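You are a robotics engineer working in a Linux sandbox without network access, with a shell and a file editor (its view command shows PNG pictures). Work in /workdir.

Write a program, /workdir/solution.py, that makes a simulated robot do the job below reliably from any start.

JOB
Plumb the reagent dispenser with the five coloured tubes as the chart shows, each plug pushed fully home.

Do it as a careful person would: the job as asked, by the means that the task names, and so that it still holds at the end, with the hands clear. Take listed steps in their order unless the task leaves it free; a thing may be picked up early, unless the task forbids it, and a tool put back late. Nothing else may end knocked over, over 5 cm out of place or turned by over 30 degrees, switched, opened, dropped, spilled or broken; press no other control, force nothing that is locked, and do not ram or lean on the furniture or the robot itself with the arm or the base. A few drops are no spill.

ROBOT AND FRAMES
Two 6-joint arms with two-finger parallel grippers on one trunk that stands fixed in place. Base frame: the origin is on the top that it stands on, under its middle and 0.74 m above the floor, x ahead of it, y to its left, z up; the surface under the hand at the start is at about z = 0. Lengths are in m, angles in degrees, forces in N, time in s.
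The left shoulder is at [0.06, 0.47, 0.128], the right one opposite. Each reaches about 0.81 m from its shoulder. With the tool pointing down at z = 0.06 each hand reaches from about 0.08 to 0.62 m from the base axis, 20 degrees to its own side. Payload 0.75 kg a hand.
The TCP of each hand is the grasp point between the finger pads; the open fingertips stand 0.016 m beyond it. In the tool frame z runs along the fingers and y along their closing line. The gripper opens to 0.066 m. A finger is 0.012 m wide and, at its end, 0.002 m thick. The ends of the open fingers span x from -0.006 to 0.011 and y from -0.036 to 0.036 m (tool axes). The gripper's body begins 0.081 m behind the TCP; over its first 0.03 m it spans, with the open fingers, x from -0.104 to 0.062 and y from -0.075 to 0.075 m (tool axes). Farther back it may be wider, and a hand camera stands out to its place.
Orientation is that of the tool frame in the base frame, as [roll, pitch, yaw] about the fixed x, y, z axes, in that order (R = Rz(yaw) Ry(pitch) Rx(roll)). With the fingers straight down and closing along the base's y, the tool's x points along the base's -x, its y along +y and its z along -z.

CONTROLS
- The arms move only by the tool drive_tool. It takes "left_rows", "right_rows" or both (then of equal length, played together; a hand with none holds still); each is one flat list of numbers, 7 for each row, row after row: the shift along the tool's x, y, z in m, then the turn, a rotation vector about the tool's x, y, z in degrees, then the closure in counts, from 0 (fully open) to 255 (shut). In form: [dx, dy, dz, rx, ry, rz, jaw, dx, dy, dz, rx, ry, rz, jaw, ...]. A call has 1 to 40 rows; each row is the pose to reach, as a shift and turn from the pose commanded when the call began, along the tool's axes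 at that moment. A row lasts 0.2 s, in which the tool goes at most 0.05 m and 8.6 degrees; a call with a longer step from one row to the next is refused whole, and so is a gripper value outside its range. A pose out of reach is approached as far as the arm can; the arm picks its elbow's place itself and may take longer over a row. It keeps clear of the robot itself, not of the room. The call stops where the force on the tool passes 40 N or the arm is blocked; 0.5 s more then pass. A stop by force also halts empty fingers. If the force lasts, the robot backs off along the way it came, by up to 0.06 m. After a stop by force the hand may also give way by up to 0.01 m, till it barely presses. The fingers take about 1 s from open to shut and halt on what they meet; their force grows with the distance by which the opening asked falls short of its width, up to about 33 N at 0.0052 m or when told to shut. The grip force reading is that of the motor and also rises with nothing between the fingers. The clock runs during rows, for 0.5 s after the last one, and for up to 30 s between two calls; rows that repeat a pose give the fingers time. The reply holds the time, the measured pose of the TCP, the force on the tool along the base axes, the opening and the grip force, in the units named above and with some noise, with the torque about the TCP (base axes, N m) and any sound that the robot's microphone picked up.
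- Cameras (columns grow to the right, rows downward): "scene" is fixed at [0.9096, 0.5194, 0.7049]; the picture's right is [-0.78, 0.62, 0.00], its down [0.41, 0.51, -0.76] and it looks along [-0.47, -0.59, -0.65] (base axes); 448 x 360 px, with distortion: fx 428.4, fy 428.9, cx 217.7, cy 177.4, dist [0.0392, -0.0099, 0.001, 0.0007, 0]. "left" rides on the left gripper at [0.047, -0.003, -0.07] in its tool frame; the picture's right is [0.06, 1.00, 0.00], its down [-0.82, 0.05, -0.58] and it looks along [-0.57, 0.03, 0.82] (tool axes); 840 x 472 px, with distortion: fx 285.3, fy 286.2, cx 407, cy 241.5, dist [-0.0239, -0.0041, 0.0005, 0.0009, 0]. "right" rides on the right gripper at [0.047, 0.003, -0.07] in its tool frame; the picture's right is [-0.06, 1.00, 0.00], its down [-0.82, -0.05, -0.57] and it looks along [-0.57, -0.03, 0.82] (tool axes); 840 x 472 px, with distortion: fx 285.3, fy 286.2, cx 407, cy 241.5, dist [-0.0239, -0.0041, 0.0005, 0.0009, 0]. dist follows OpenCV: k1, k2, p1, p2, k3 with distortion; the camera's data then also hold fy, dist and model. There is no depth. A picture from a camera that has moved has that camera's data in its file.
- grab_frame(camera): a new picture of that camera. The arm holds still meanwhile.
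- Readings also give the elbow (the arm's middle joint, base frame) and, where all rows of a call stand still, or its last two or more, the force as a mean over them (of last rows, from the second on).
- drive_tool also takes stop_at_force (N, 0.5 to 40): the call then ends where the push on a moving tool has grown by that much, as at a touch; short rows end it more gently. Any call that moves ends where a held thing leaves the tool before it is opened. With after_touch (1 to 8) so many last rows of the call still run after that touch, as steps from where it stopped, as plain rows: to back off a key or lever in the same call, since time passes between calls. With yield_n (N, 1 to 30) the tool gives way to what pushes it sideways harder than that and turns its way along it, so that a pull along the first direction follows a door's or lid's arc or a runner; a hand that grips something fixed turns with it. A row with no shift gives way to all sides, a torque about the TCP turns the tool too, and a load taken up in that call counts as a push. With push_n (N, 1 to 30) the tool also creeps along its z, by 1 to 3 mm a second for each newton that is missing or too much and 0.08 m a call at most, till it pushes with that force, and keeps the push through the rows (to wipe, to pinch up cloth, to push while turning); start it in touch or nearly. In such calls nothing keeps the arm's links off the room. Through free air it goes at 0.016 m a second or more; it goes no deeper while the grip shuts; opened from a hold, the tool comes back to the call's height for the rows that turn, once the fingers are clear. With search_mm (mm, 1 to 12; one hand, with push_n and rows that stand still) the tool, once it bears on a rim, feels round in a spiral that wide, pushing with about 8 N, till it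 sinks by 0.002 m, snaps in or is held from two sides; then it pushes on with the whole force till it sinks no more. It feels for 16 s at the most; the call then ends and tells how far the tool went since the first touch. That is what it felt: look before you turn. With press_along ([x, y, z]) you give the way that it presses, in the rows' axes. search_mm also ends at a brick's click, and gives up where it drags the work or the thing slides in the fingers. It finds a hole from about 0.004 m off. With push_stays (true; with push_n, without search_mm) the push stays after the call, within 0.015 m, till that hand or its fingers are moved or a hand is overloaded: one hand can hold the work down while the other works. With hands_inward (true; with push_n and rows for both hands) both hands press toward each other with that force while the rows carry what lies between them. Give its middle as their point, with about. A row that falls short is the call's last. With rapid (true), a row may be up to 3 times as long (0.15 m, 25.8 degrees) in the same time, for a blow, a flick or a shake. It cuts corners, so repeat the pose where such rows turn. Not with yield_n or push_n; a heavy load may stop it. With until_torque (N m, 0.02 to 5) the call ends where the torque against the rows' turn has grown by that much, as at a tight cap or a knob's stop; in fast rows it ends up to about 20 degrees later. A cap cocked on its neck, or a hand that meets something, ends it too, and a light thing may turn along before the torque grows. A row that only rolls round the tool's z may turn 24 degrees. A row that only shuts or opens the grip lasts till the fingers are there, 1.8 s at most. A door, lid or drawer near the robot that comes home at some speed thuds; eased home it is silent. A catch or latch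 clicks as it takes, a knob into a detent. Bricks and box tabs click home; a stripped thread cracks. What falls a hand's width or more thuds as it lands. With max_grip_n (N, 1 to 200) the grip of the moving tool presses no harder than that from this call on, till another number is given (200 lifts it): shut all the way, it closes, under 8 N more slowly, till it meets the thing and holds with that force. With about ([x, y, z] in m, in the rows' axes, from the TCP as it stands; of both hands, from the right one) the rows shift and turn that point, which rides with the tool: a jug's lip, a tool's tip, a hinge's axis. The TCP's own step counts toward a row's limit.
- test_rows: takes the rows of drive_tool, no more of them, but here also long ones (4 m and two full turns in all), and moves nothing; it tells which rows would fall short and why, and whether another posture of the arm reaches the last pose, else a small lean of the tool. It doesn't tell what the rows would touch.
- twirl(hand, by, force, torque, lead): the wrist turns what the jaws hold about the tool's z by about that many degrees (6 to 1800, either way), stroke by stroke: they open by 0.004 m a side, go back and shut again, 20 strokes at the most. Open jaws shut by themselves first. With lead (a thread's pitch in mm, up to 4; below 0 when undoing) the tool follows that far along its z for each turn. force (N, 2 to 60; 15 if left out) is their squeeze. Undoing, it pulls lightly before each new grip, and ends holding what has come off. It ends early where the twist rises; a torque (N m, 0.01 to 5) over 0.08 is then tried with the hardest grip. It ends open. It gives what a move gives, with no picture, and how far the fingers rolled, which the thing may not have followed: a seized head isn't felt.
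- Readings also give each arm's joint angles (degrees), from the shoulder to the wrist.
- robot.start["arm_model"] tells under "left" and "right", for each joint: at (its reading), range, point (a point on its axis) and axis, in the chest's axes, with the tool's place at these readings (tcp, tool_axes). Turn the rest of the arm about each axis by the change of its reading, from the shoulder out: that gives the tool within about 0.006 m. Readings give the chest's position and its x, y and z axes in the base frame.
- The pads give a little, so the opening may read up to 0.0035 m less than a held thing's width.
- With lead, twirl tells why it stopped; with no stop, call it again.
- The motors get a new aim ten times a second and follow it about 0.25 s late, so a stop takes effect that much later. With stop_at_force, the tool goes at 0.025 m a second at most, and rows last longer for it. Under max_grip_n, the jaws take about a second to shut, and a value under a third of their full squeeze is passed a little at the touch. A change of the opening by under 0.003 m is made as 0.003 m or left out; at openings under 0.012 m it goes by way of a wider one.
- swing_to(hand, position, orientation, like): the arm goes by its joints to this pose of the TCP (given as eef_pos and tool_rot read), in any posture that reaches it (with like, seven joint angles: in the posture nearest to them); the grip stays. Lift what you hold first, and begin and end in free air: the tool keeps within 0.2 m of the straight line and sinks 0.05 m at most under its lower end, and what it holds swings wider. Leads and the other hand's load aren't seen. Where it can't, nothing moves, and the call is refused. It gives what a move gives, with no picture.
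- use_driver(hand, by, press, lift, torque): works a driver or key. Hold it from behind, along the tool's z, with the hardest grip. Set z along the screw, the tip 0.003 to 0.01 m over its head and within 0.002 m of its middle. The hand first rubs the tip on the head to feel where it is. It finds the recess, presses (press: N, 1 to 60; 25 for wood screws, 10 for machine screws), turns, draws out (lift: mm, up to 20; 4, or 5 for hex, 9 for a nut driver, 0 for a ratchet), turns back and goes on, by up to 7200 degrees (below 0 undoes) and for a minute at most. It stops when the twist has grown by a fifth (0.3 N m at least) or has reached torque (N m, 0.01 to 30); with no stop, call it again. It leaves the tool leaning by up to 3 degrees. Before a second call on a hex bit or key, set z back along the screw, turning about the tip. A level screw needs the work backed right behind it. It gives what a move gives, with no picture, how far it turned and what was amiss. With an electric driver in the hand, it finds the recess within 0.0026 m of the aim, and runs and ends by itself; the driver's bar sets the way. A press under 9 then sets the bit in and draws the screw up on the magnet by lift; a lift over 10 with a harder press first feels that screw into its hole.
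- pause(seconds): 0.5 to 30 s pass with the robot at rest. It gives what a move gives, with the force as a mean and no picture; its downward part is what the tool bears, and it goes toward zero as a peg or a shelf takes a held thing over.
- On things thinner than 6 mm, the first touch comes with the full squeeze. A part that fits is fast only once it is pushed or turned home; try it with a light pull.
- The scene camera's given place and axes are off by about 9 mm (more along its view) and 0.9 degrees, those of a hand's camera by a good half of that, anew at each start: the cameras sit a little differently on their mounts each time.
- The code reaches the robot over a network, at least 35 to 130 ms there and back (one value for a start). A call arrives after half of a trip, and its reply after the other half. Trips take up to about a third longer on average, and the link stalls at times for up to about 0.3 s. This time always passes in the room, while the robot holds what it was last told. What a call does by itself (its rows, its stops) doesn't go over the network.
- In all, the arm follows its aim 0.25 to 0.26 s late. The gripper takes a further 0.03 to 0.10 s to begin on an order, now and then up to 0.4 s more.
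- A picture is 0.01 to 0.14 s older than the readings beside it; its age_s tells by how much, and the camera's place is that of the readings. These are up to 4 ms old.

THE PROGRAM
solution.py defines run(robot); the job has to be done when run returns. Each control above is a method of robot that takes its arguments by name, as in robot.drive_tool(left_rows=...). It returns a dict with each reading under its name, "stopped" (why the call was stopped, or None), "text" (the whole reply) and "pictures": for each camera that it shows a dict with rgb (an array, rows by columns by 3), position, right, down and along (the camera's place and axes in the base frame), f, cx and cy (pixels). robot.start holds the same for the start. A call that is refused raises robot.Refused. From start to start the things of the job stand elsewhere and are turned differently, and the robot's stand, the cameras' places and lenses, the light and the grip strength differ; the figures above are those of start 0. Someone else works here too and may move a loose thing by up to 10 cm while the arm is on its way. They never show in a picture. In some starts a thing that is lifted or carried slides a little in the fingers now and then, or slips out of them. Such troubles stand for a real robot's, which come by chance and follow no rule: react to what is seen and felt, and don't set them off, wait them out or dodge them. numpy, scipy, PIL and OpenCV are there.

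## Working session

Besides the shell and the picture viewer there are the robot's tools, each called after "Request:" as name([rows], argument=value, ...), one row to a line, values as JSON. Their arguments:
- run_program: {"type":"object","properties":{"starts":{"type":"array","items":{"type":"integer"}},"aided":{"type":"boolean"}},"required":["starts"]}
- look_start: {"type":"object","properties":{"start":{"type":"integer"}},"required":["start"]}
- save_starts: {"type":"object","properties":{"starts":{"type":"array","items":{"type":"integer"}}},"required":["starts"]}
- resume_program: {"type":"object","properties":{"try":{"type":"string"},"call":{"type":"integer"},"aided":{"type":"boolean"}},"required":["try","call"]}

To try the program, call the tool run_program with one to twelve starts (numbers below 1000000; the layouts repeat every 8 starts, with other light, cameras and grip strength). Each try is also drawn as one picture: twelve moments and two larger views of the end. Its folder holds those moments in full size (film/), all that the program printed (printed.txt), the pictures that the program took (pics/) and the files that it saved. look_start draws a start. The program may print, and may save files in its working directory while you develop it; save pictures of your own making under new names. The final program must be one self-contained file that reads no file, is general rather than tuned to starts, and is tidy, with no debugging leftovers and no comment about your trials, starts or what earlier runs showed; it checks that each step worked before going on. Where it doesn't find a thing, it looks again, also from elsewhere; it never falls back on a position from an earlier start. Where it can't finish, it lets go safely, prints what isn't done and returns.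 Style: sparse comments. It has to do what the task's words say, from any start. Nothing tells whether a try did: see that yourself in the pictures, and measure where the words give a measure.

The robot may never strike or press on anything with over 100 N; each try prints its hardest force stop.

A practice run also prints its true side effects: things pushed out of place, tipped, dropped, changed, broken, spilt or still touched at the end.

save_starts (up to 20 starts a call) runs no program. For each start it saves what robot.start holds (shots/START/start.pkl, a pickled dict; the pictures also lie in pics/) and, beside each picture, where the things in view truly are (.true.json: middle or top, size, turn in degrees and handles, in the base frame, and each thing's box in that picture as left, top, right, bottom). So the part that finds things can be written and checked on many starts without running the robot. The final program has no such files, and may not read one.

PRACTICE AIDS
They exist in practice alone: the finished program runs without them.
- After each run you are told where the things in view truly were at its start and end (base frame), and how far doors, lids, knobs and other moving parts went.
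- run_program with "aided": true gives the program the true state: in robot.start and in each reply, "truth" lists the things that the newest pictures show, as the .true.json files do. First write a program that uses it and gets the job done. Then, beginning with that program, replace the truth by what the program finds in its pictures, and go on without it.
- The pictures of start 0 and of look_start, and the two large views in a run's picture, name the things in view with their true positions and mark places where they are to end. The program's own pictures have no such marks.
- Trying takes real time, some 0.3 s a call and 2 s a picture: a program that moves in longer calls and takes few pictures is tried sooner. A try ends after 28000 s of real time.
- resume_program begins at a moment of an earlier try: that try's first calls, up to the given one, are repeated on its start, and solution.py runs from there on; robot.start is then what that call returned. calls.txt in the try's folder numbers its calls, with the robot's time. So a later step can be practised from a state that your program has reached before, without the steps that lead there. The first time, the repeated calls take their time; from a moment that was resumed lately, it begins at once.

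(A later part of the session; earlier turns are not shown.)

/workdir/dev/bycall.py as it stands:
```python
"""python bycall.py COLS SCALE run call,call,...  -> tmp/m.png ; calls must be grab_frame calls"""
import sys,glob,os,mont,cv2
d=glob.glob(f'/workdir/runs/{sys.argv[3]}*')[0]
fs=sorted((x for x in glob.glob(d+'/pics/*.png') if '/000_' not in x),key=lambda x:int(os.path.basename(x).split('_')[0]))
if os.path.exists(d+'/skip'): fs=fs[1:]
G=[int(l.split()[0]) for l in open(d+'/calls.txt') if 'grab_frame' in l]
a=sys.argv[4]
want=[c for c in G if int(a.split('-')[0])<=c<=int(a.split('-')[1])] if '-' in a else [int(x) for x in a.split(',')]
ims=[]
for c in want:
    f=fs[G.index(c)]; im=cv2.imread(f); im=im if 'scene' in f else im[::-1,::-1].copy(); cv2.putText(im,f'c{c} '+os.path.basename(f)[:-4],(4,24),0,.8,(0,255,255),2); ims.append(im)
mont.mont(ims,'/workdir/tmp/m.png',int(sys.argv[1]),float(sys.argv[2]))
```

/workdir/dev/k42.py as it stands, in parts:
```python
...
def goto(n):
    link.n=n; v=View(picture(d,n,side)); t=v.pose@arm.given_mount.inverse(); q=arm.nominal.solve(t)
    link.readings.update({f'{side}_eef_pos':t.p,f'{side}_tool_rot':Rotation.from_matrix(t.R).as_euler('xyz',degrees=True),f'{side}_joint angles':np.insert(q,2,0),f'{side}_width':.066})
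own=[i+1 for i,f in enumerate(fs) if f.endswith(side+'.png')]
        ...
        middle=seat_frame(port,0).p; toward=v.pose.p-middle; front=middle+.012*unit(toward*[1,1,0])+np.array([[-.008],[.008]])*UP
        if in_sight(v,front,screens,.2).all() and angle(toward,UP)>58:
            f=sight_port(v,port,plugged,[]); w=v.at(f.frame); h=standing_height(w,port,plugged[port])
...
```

View /workdir/runs/067_start120/film.png

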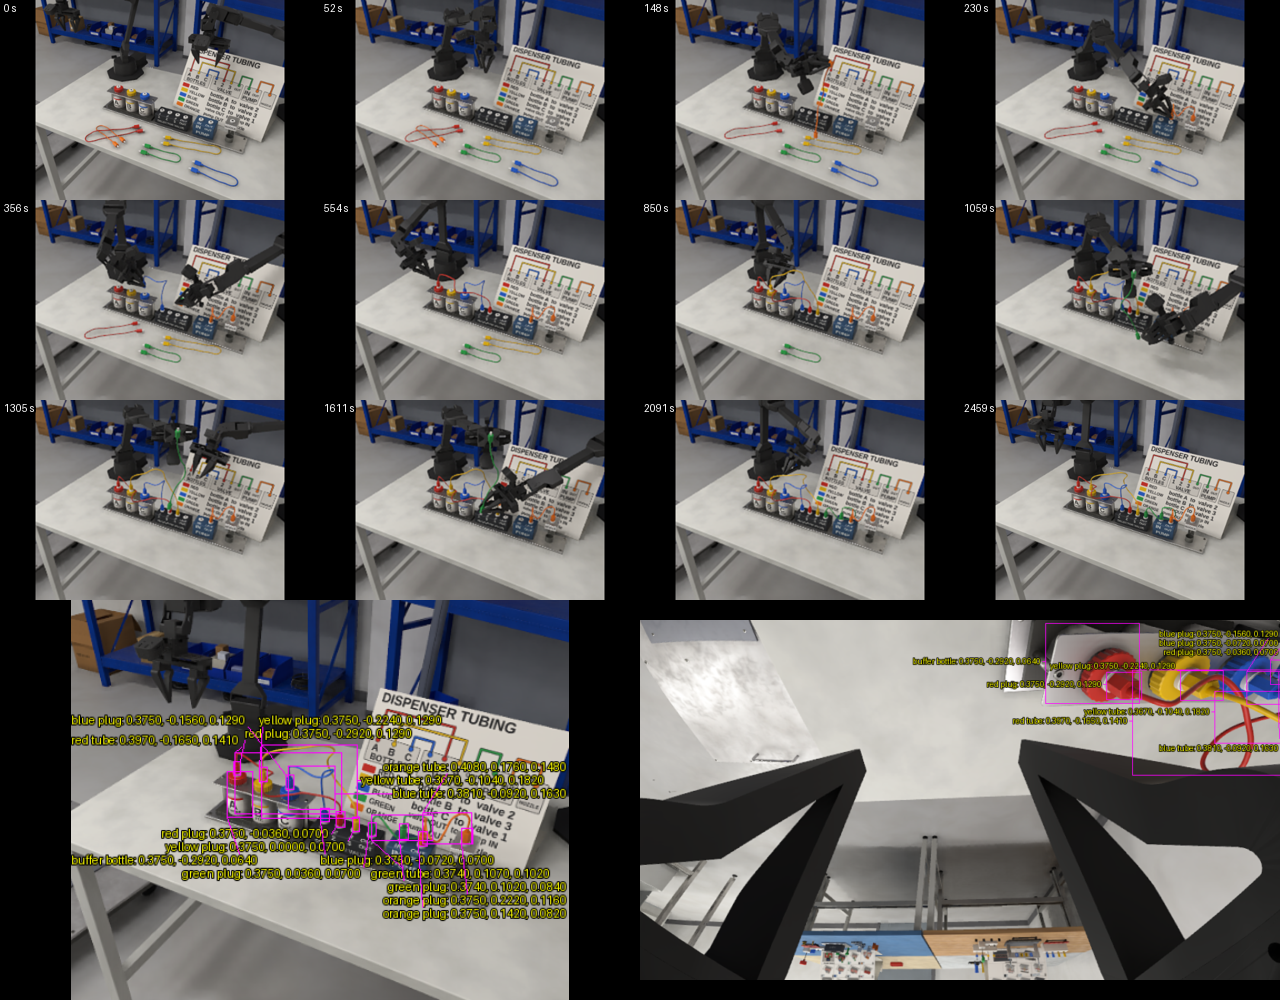

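View /workdir/runs/067_start124/film.png

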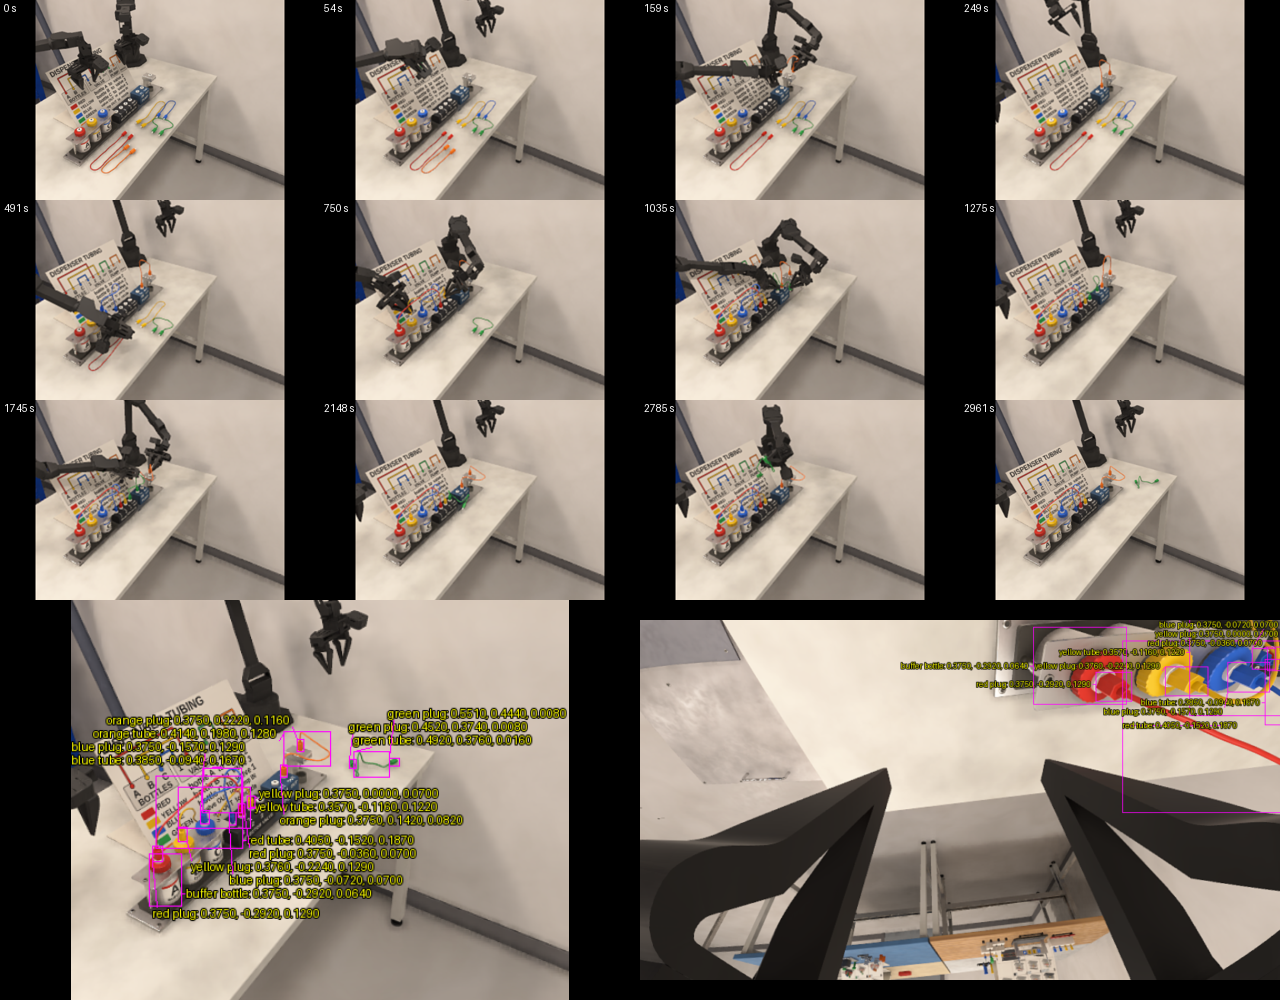

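```bash
cd /workdir/dev; python bycall.py 6 0.38 067_start120 1075-1290; cp ../tmp/m.png ../tmp/m1.png; python bycall.py 6 0.38 067_start120 1291-1490; cp ../tmp/m.png ../tmp/m2.png
```

```text
(no output)
```

View /workdir/tmp/m1.png

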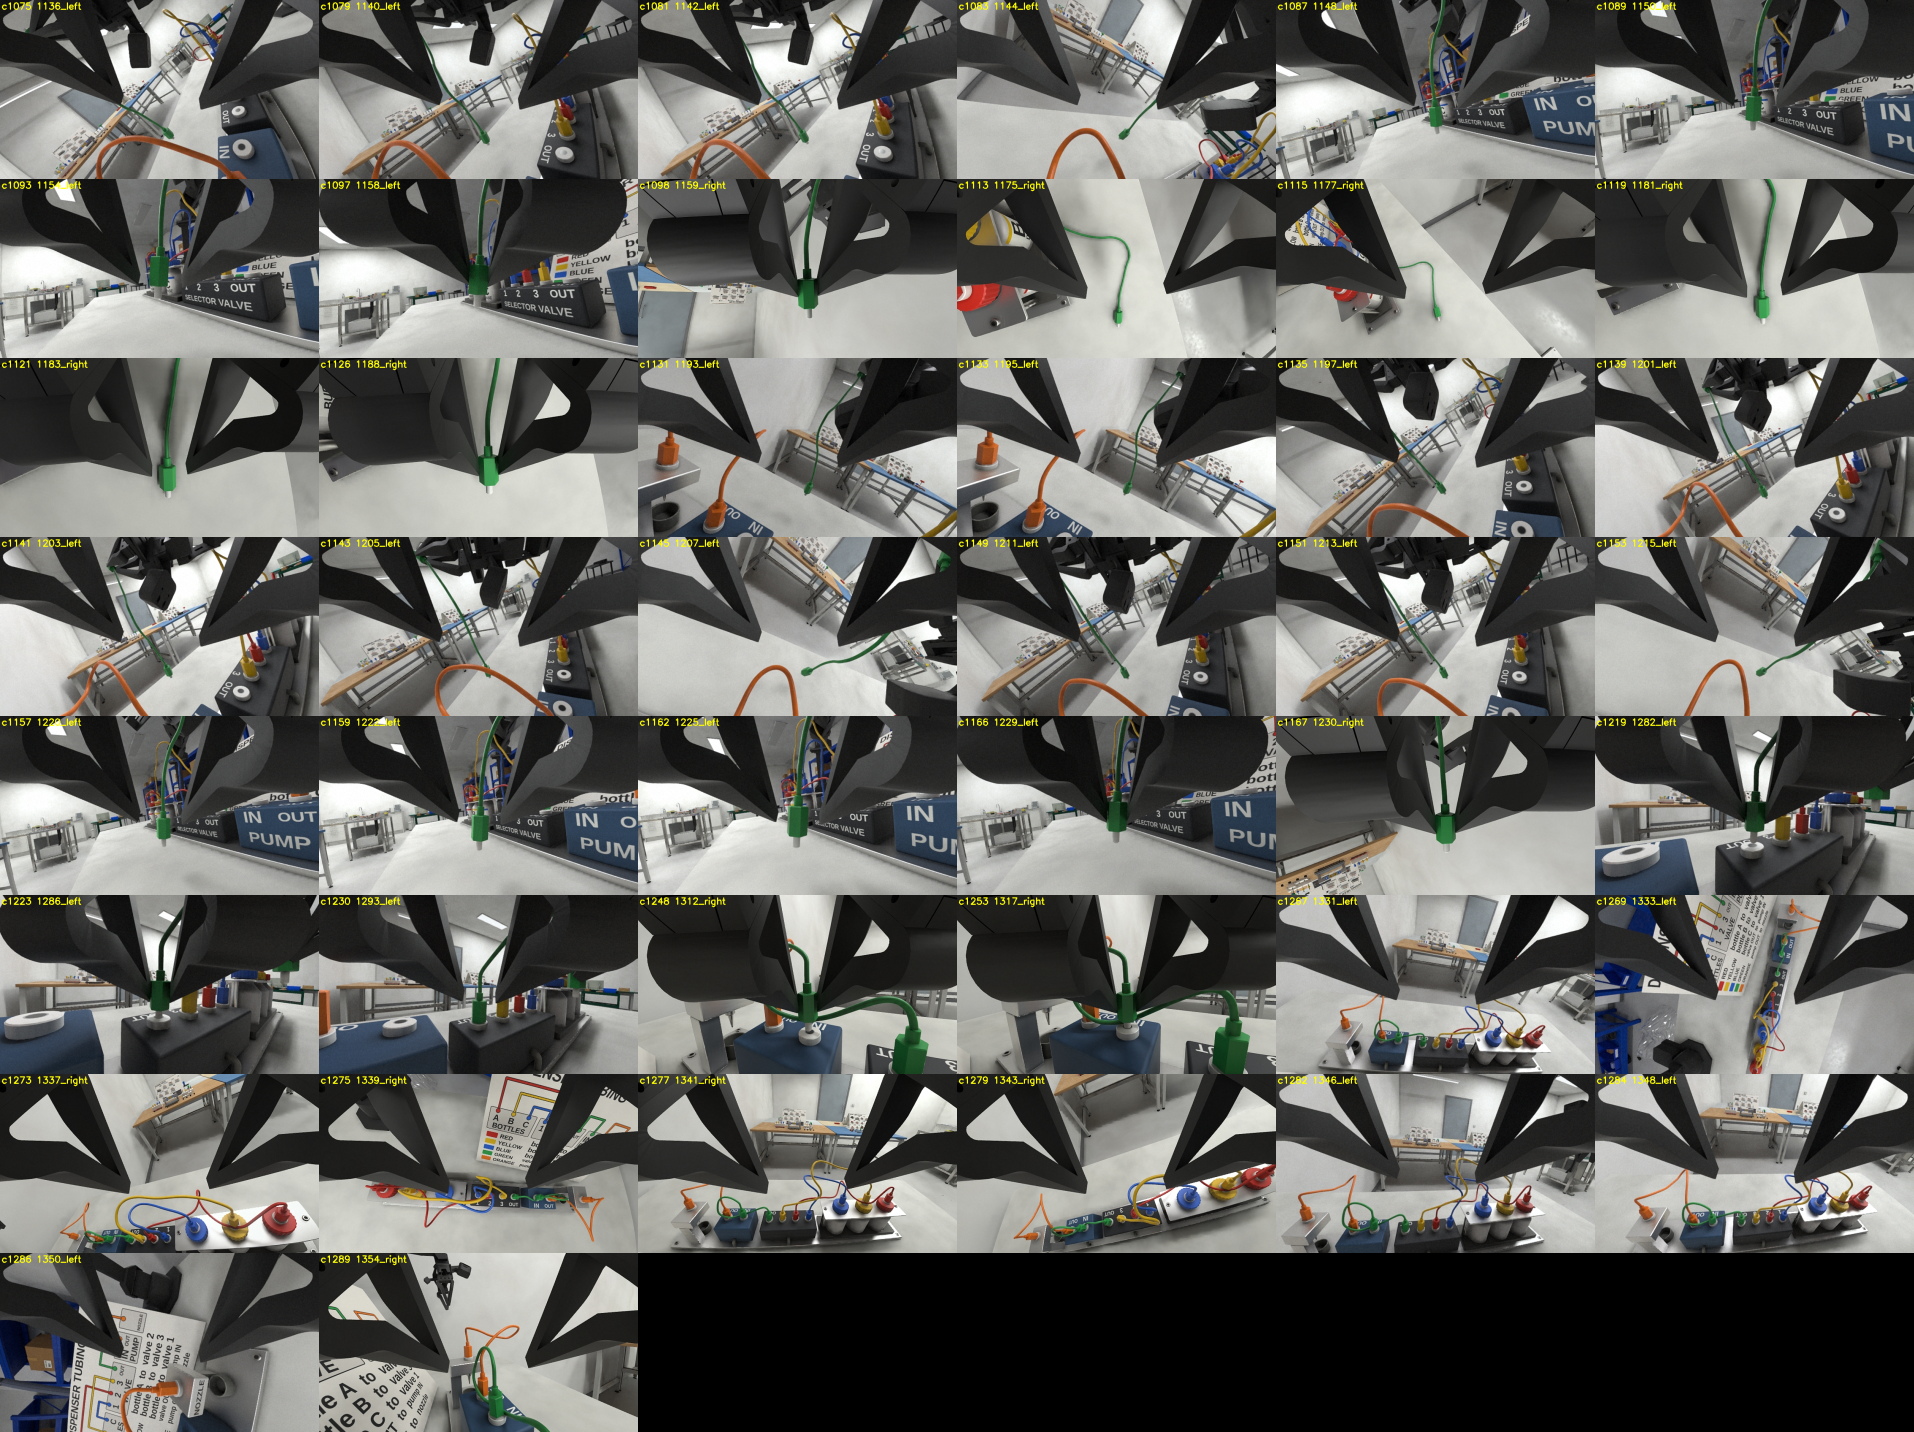

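View /workdir/tmp/m2.png

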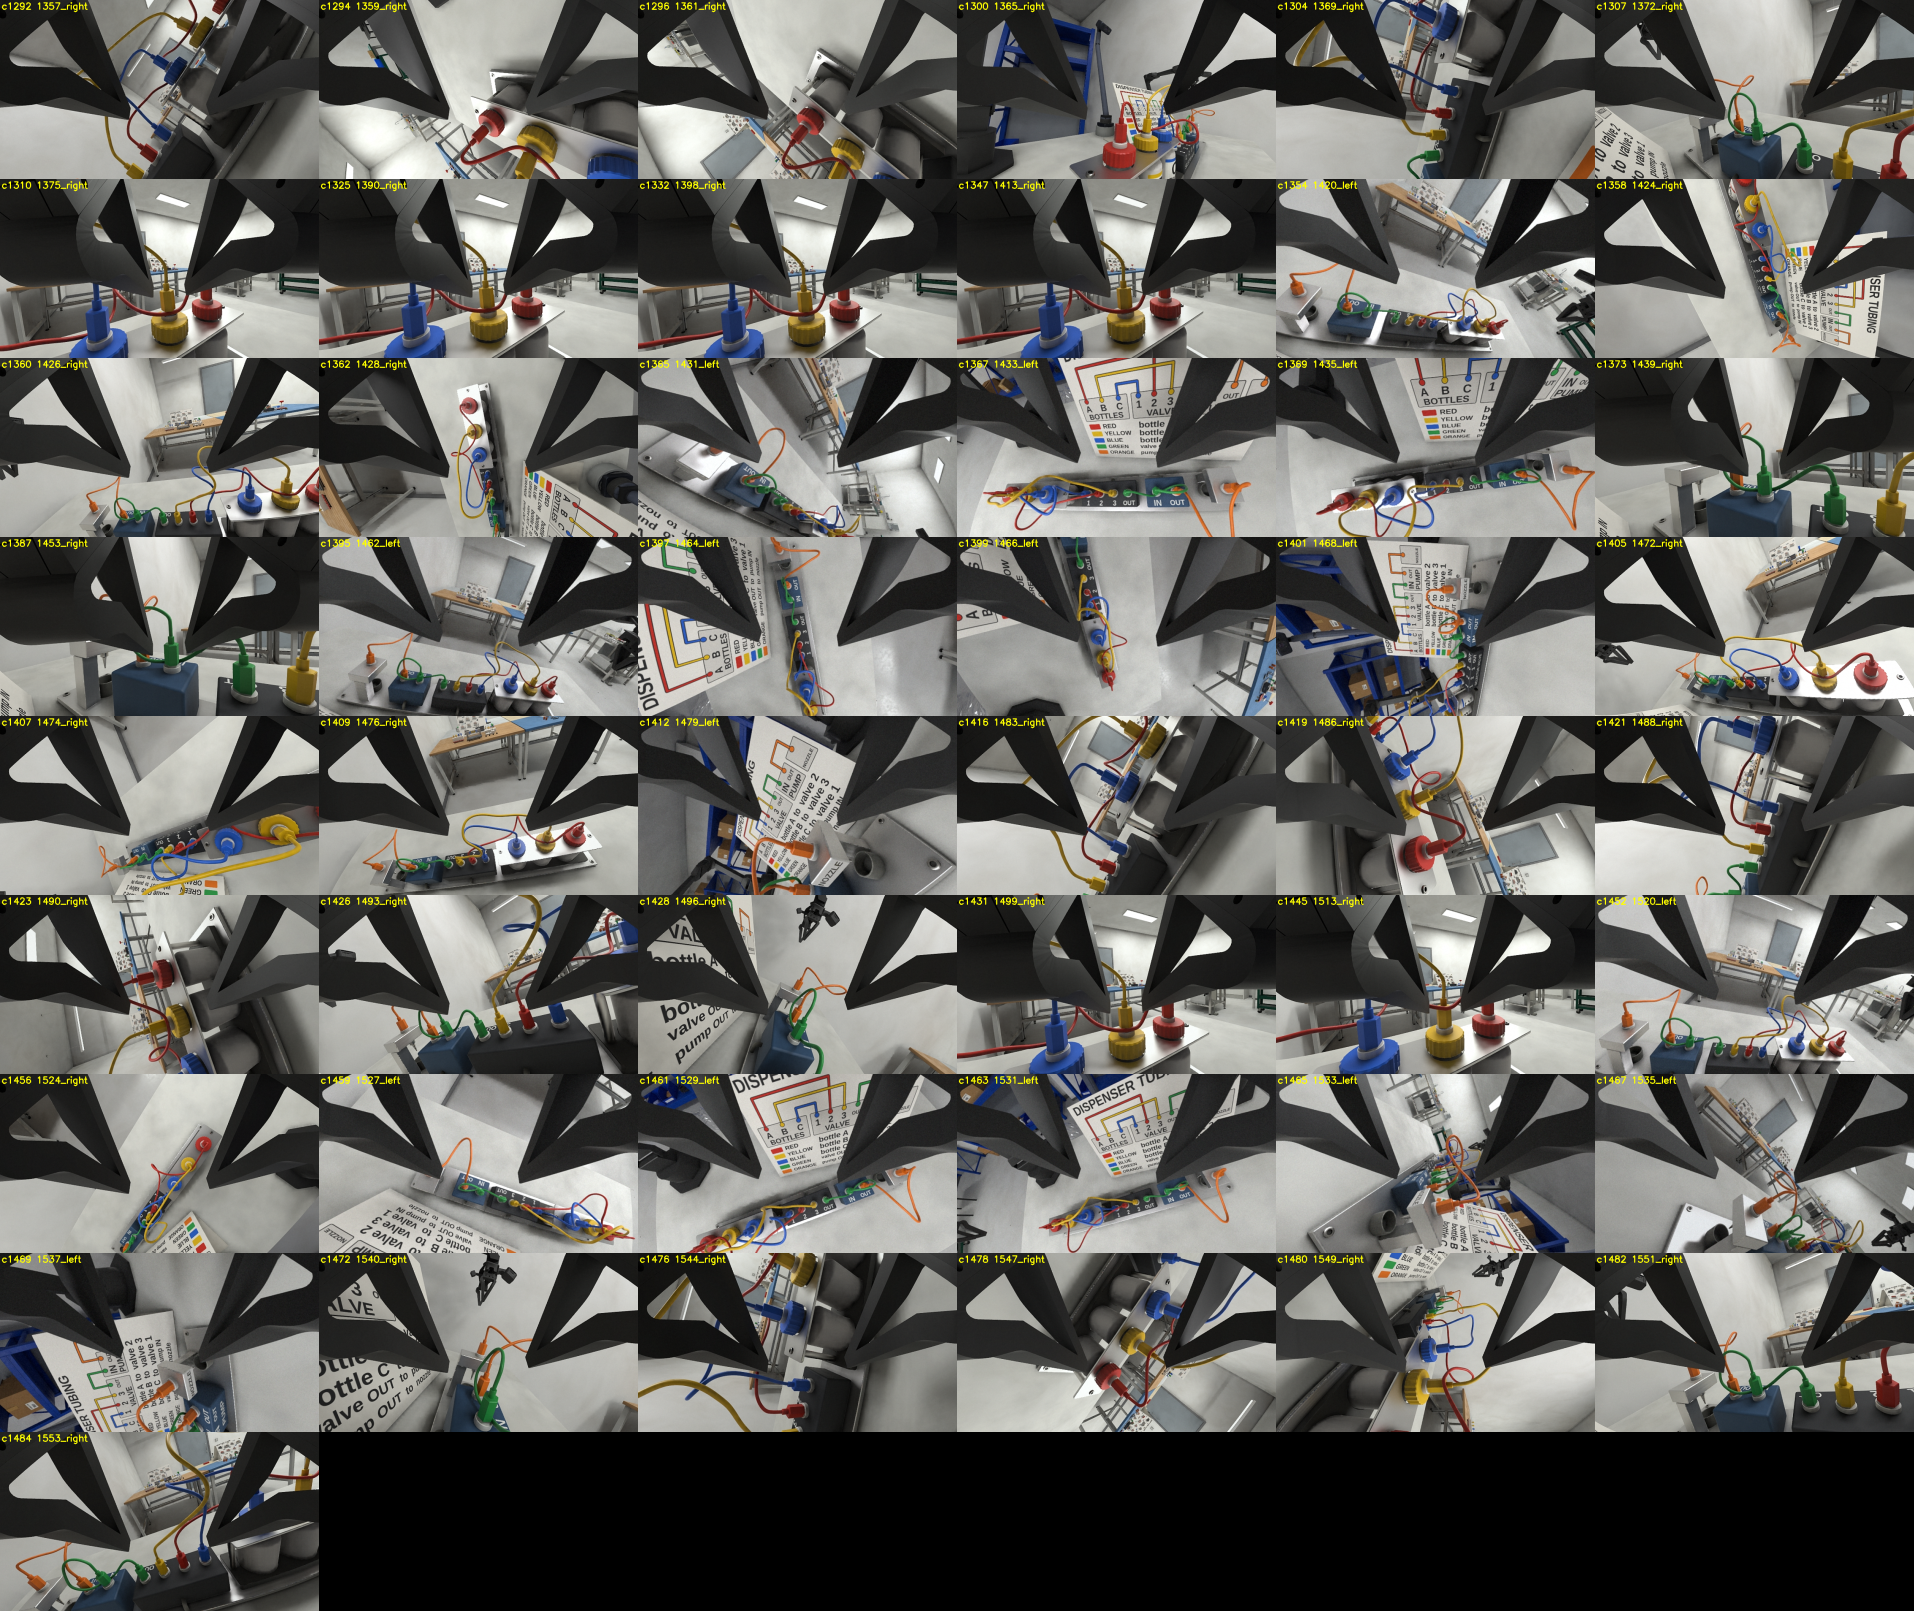

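Request:
save_starts(starts=[120,124])

```text
shots/120: start.pkl, pics/000_scene.true.json, pics/000_right.true.json, pics/000_left.true.json
shots/124: start.pkl, pics/000_scene.true.json, pics/000_right.true.json, pics/000_left.true.json
```

```bash
cd /workdir/dev; sed -i "s/f'{side}_width':.066})/f'{side}_width':.066 if n in own[:5] else float(sys.argv[5])})/; s/if in_sight(v,front,screens,.2).all() and angle(toward,UP)>58:/if norm(toward)<.2 and v.shows(v.project(front)).all() and angle(toward,UP)>58:/" k42.py; python k42.py 067_start120 right 1240 "pump IN,bottle B" .066; sed -n 1245,1262p ../runs/067_start120/calls.txt | tr '\n' ';'; sed -n 1370,1392p ../runs/067_start120/calls.txt | tr '\n' ';'
```

```text
42.5 True
True True True True [-0.006 -0.003 -0.001  0.     0.     0.    -0.435  0.272  0.156 -0.836 -0.505 -0.    -0.     0.     0.001 -0.     0.   ]
1248 pump IN 25 0.76 [1.5 0.3 1.3 0.2 0.  0. ] d10 e27 hd-155 12.6
1253 pump IN 31 0.94 [ 1.2  0.6  1.4  0.1  0.2 -0. ] d9 e23 hd-155 7.3
1292 bottle B 25 0.66 [ 0.4  0.9  0.8  0.4 -0.1  0.3] d19 e-12 hd149 1.9
1294 bottle B 15 0.3 [-0.5  2.   0.5  0.1  0.  -0. ] d14 e27 hd169 4.0
1296 bottle B 22 0.44 [ 0.   1.6  0.5  0.2 -0.   0.1] d18 e16 hd-156 4.4
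1307 pump IN 31 0.91 [ 1.6  0.4  1.3  0.2 -0.   0.1] d17 e28 hd-141 0.5
1310 bottle B 16 0.31 [ 0.5  0.   0.7  0.   0.  -0.3] d13 e21 hd146 2.9
1325 bottle B 15 0.29 [ 0.7 -0.   0.9  0.1 -0.  -0.3] d13 e19 hd147 1.7
1332 bottle B 16 0.31 [ 0.7 -0.2  0.8 -0.   0.1 -0.2] d13 e20 hd146 4.0
1347 bottle B 18 0.35 [ 0.2 -0.4  1.4  0.1  0.  -0.3] d12 e19 hd147 2.5
1373 pump IN 23 0.7 [1.5 0.5 2.1 0.1 0.2 0. ] d13 e21 hd-154 1.2
1387 pump IN 22 0.65 [ 1.8  0.8  2.1  0.1  0.4 -0. ] d13 e17 hd-156 1.5
1416 bottle B 17 0.35 [0.6 1.6 1.6 0.3 0.2 0. ] d17 e-1 hd154 4.2
1419 bottle B 25 0.49 [ 1.5 -0.4  1.8  0.3 -0.   0.2] d15 e26 hd-155 2.6
1423 bottle B 17 0.34 [ 0.1  1.9  0.2  0.1 -0.   0.3] d15 e9 hd-169 2.1
1428 pump IN 20 0.59 [ 0.4  0.6  1.3  0.4 -0.2 -0. ] d17 e29 hd-119 1.2
1431 bottle B 13 0.26 [ 0.3 -0.4  1.4  0.  -0.  -0.2] d13 e21 hd151 2.3
1445 bottle B 29 0.58 [ 0.2 -0.8  1.5  0.1  0.1 -0.1] d12 e19 hd152 0.4
1476 bottle B 18 0.42 [ 0.1  1.2  1.4  0.3  0.1 -0.1] d17 e6 hd143 1.0
1478 bottle B 39 0.78 [ 0.6  1.1  1.3  0.3 -0.   0.2] d16 e18 hd-179 0.5
1480 bottle B 30 0.58 [ 0.1  2.1  2.8  0.2  0.  -0.2] d14 e18 hd-148 0.3
1482 pump IN 30 0.91 [1.6 0.1 1.8 0.3 0.2 0. ] d17 e27 hd-148 1.1
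1245 1891.5 s drive_tool;1246 1892.5 s drive_tool;1247 1893.2 s drive_tool;1248 1893.3 s grab_frame;1249 1894.3 s drive_tool;1250 1895.1 s drive_tool;1251 1896.7 s drive_tool;1252 1897.9 s drive_tool;1253 1897.9 s grab_frame;1254 1899.7 s drive_tool;1255 1901.3 s drive_tool;1256 1902.7 s drive_tool;1257 1904.0 s drive_tool;1258 1905.4 s drive_tool;1259 1906.6 s drive_tool;1260 1908.0 s drive_tool;1261 1908.8 s swing_to;1262 1909.8 s drive_tool;1370 2176.6 s drive_tool;1371 2177.8 s drive_tool;1372 2184.2 s drive_tool;1373 2184.3 s grab_frame;1374 2185.7 s drive_tool;1375 2186.6 s drive_tool;1376 2187.4 s drive_tool;1377 2188.4 s drive_tool;1378 2189.8 s drive_tool;1379 2191.1 s drive_tool;1380 2192.5 s drive_tool;1381 2193.9 s drive_tool;1382 2195.3 s drive_tool;1383 2196.4 s drive_tool;1384 2197.6 s drive_tool;1385 2198.6 s drive_tool;1386 2199.8 s drive_tool;1387 2199.8 s grab_frame;1388 2201.2 s drive_tool;1389 2202.2 s drive_tool;1390 2203.2 s drive_tool;1391 2204.2 s drive_tool;1392 2205.1 s drive_tool;
```

View /workdir/tmp/m.png

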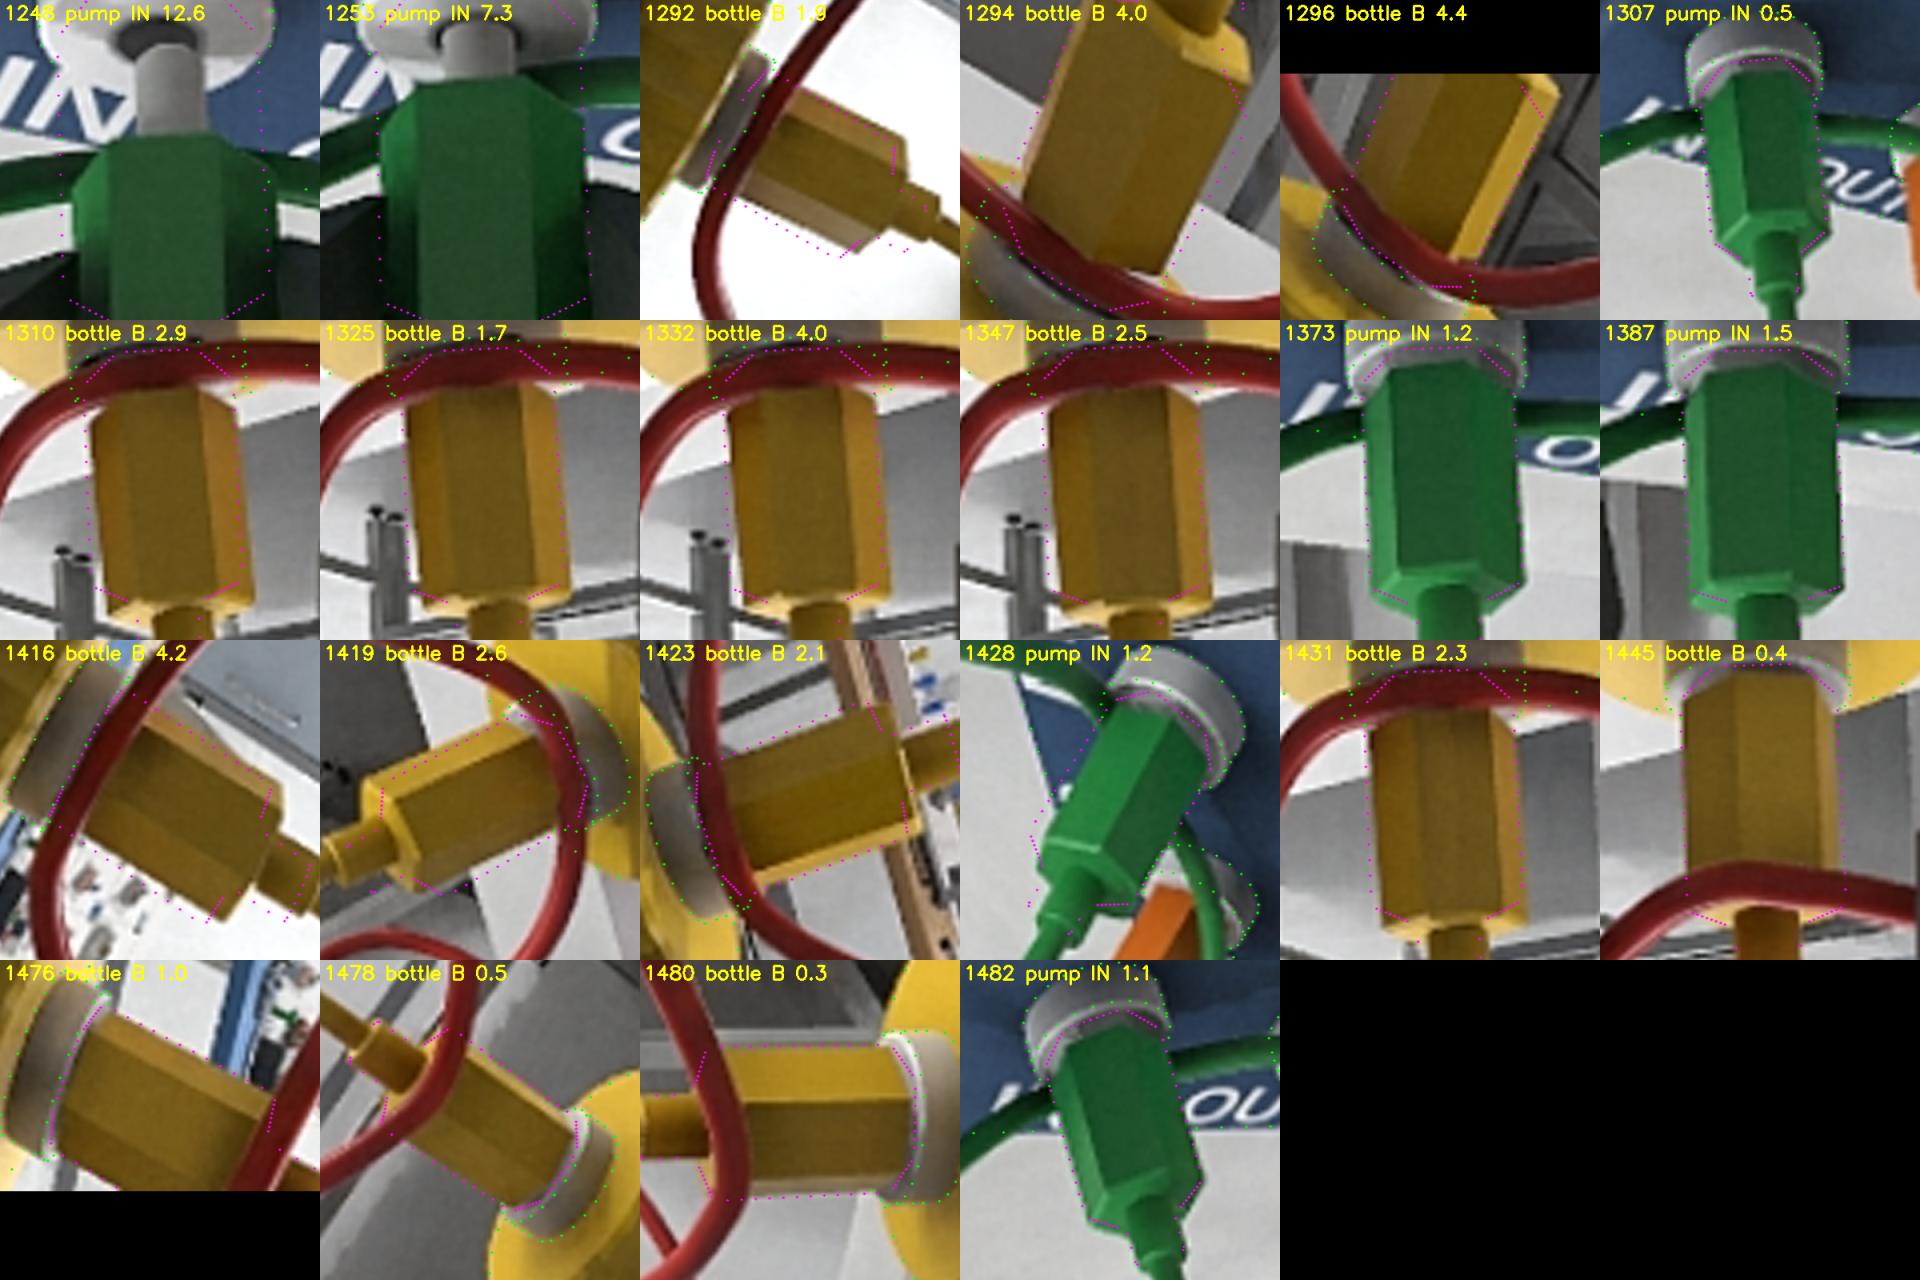

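```bash
cd /workdir/dev; python bycall.py 6 0.38 067_start124 620-935; cp ../tmp/m.png ../tmp/m1.png; python bycall.py 2 1 067_start120 1248,1253,1373,1482; cp ../tmp/m.png ../tmp/m2.png
```

```text
(no output)
```

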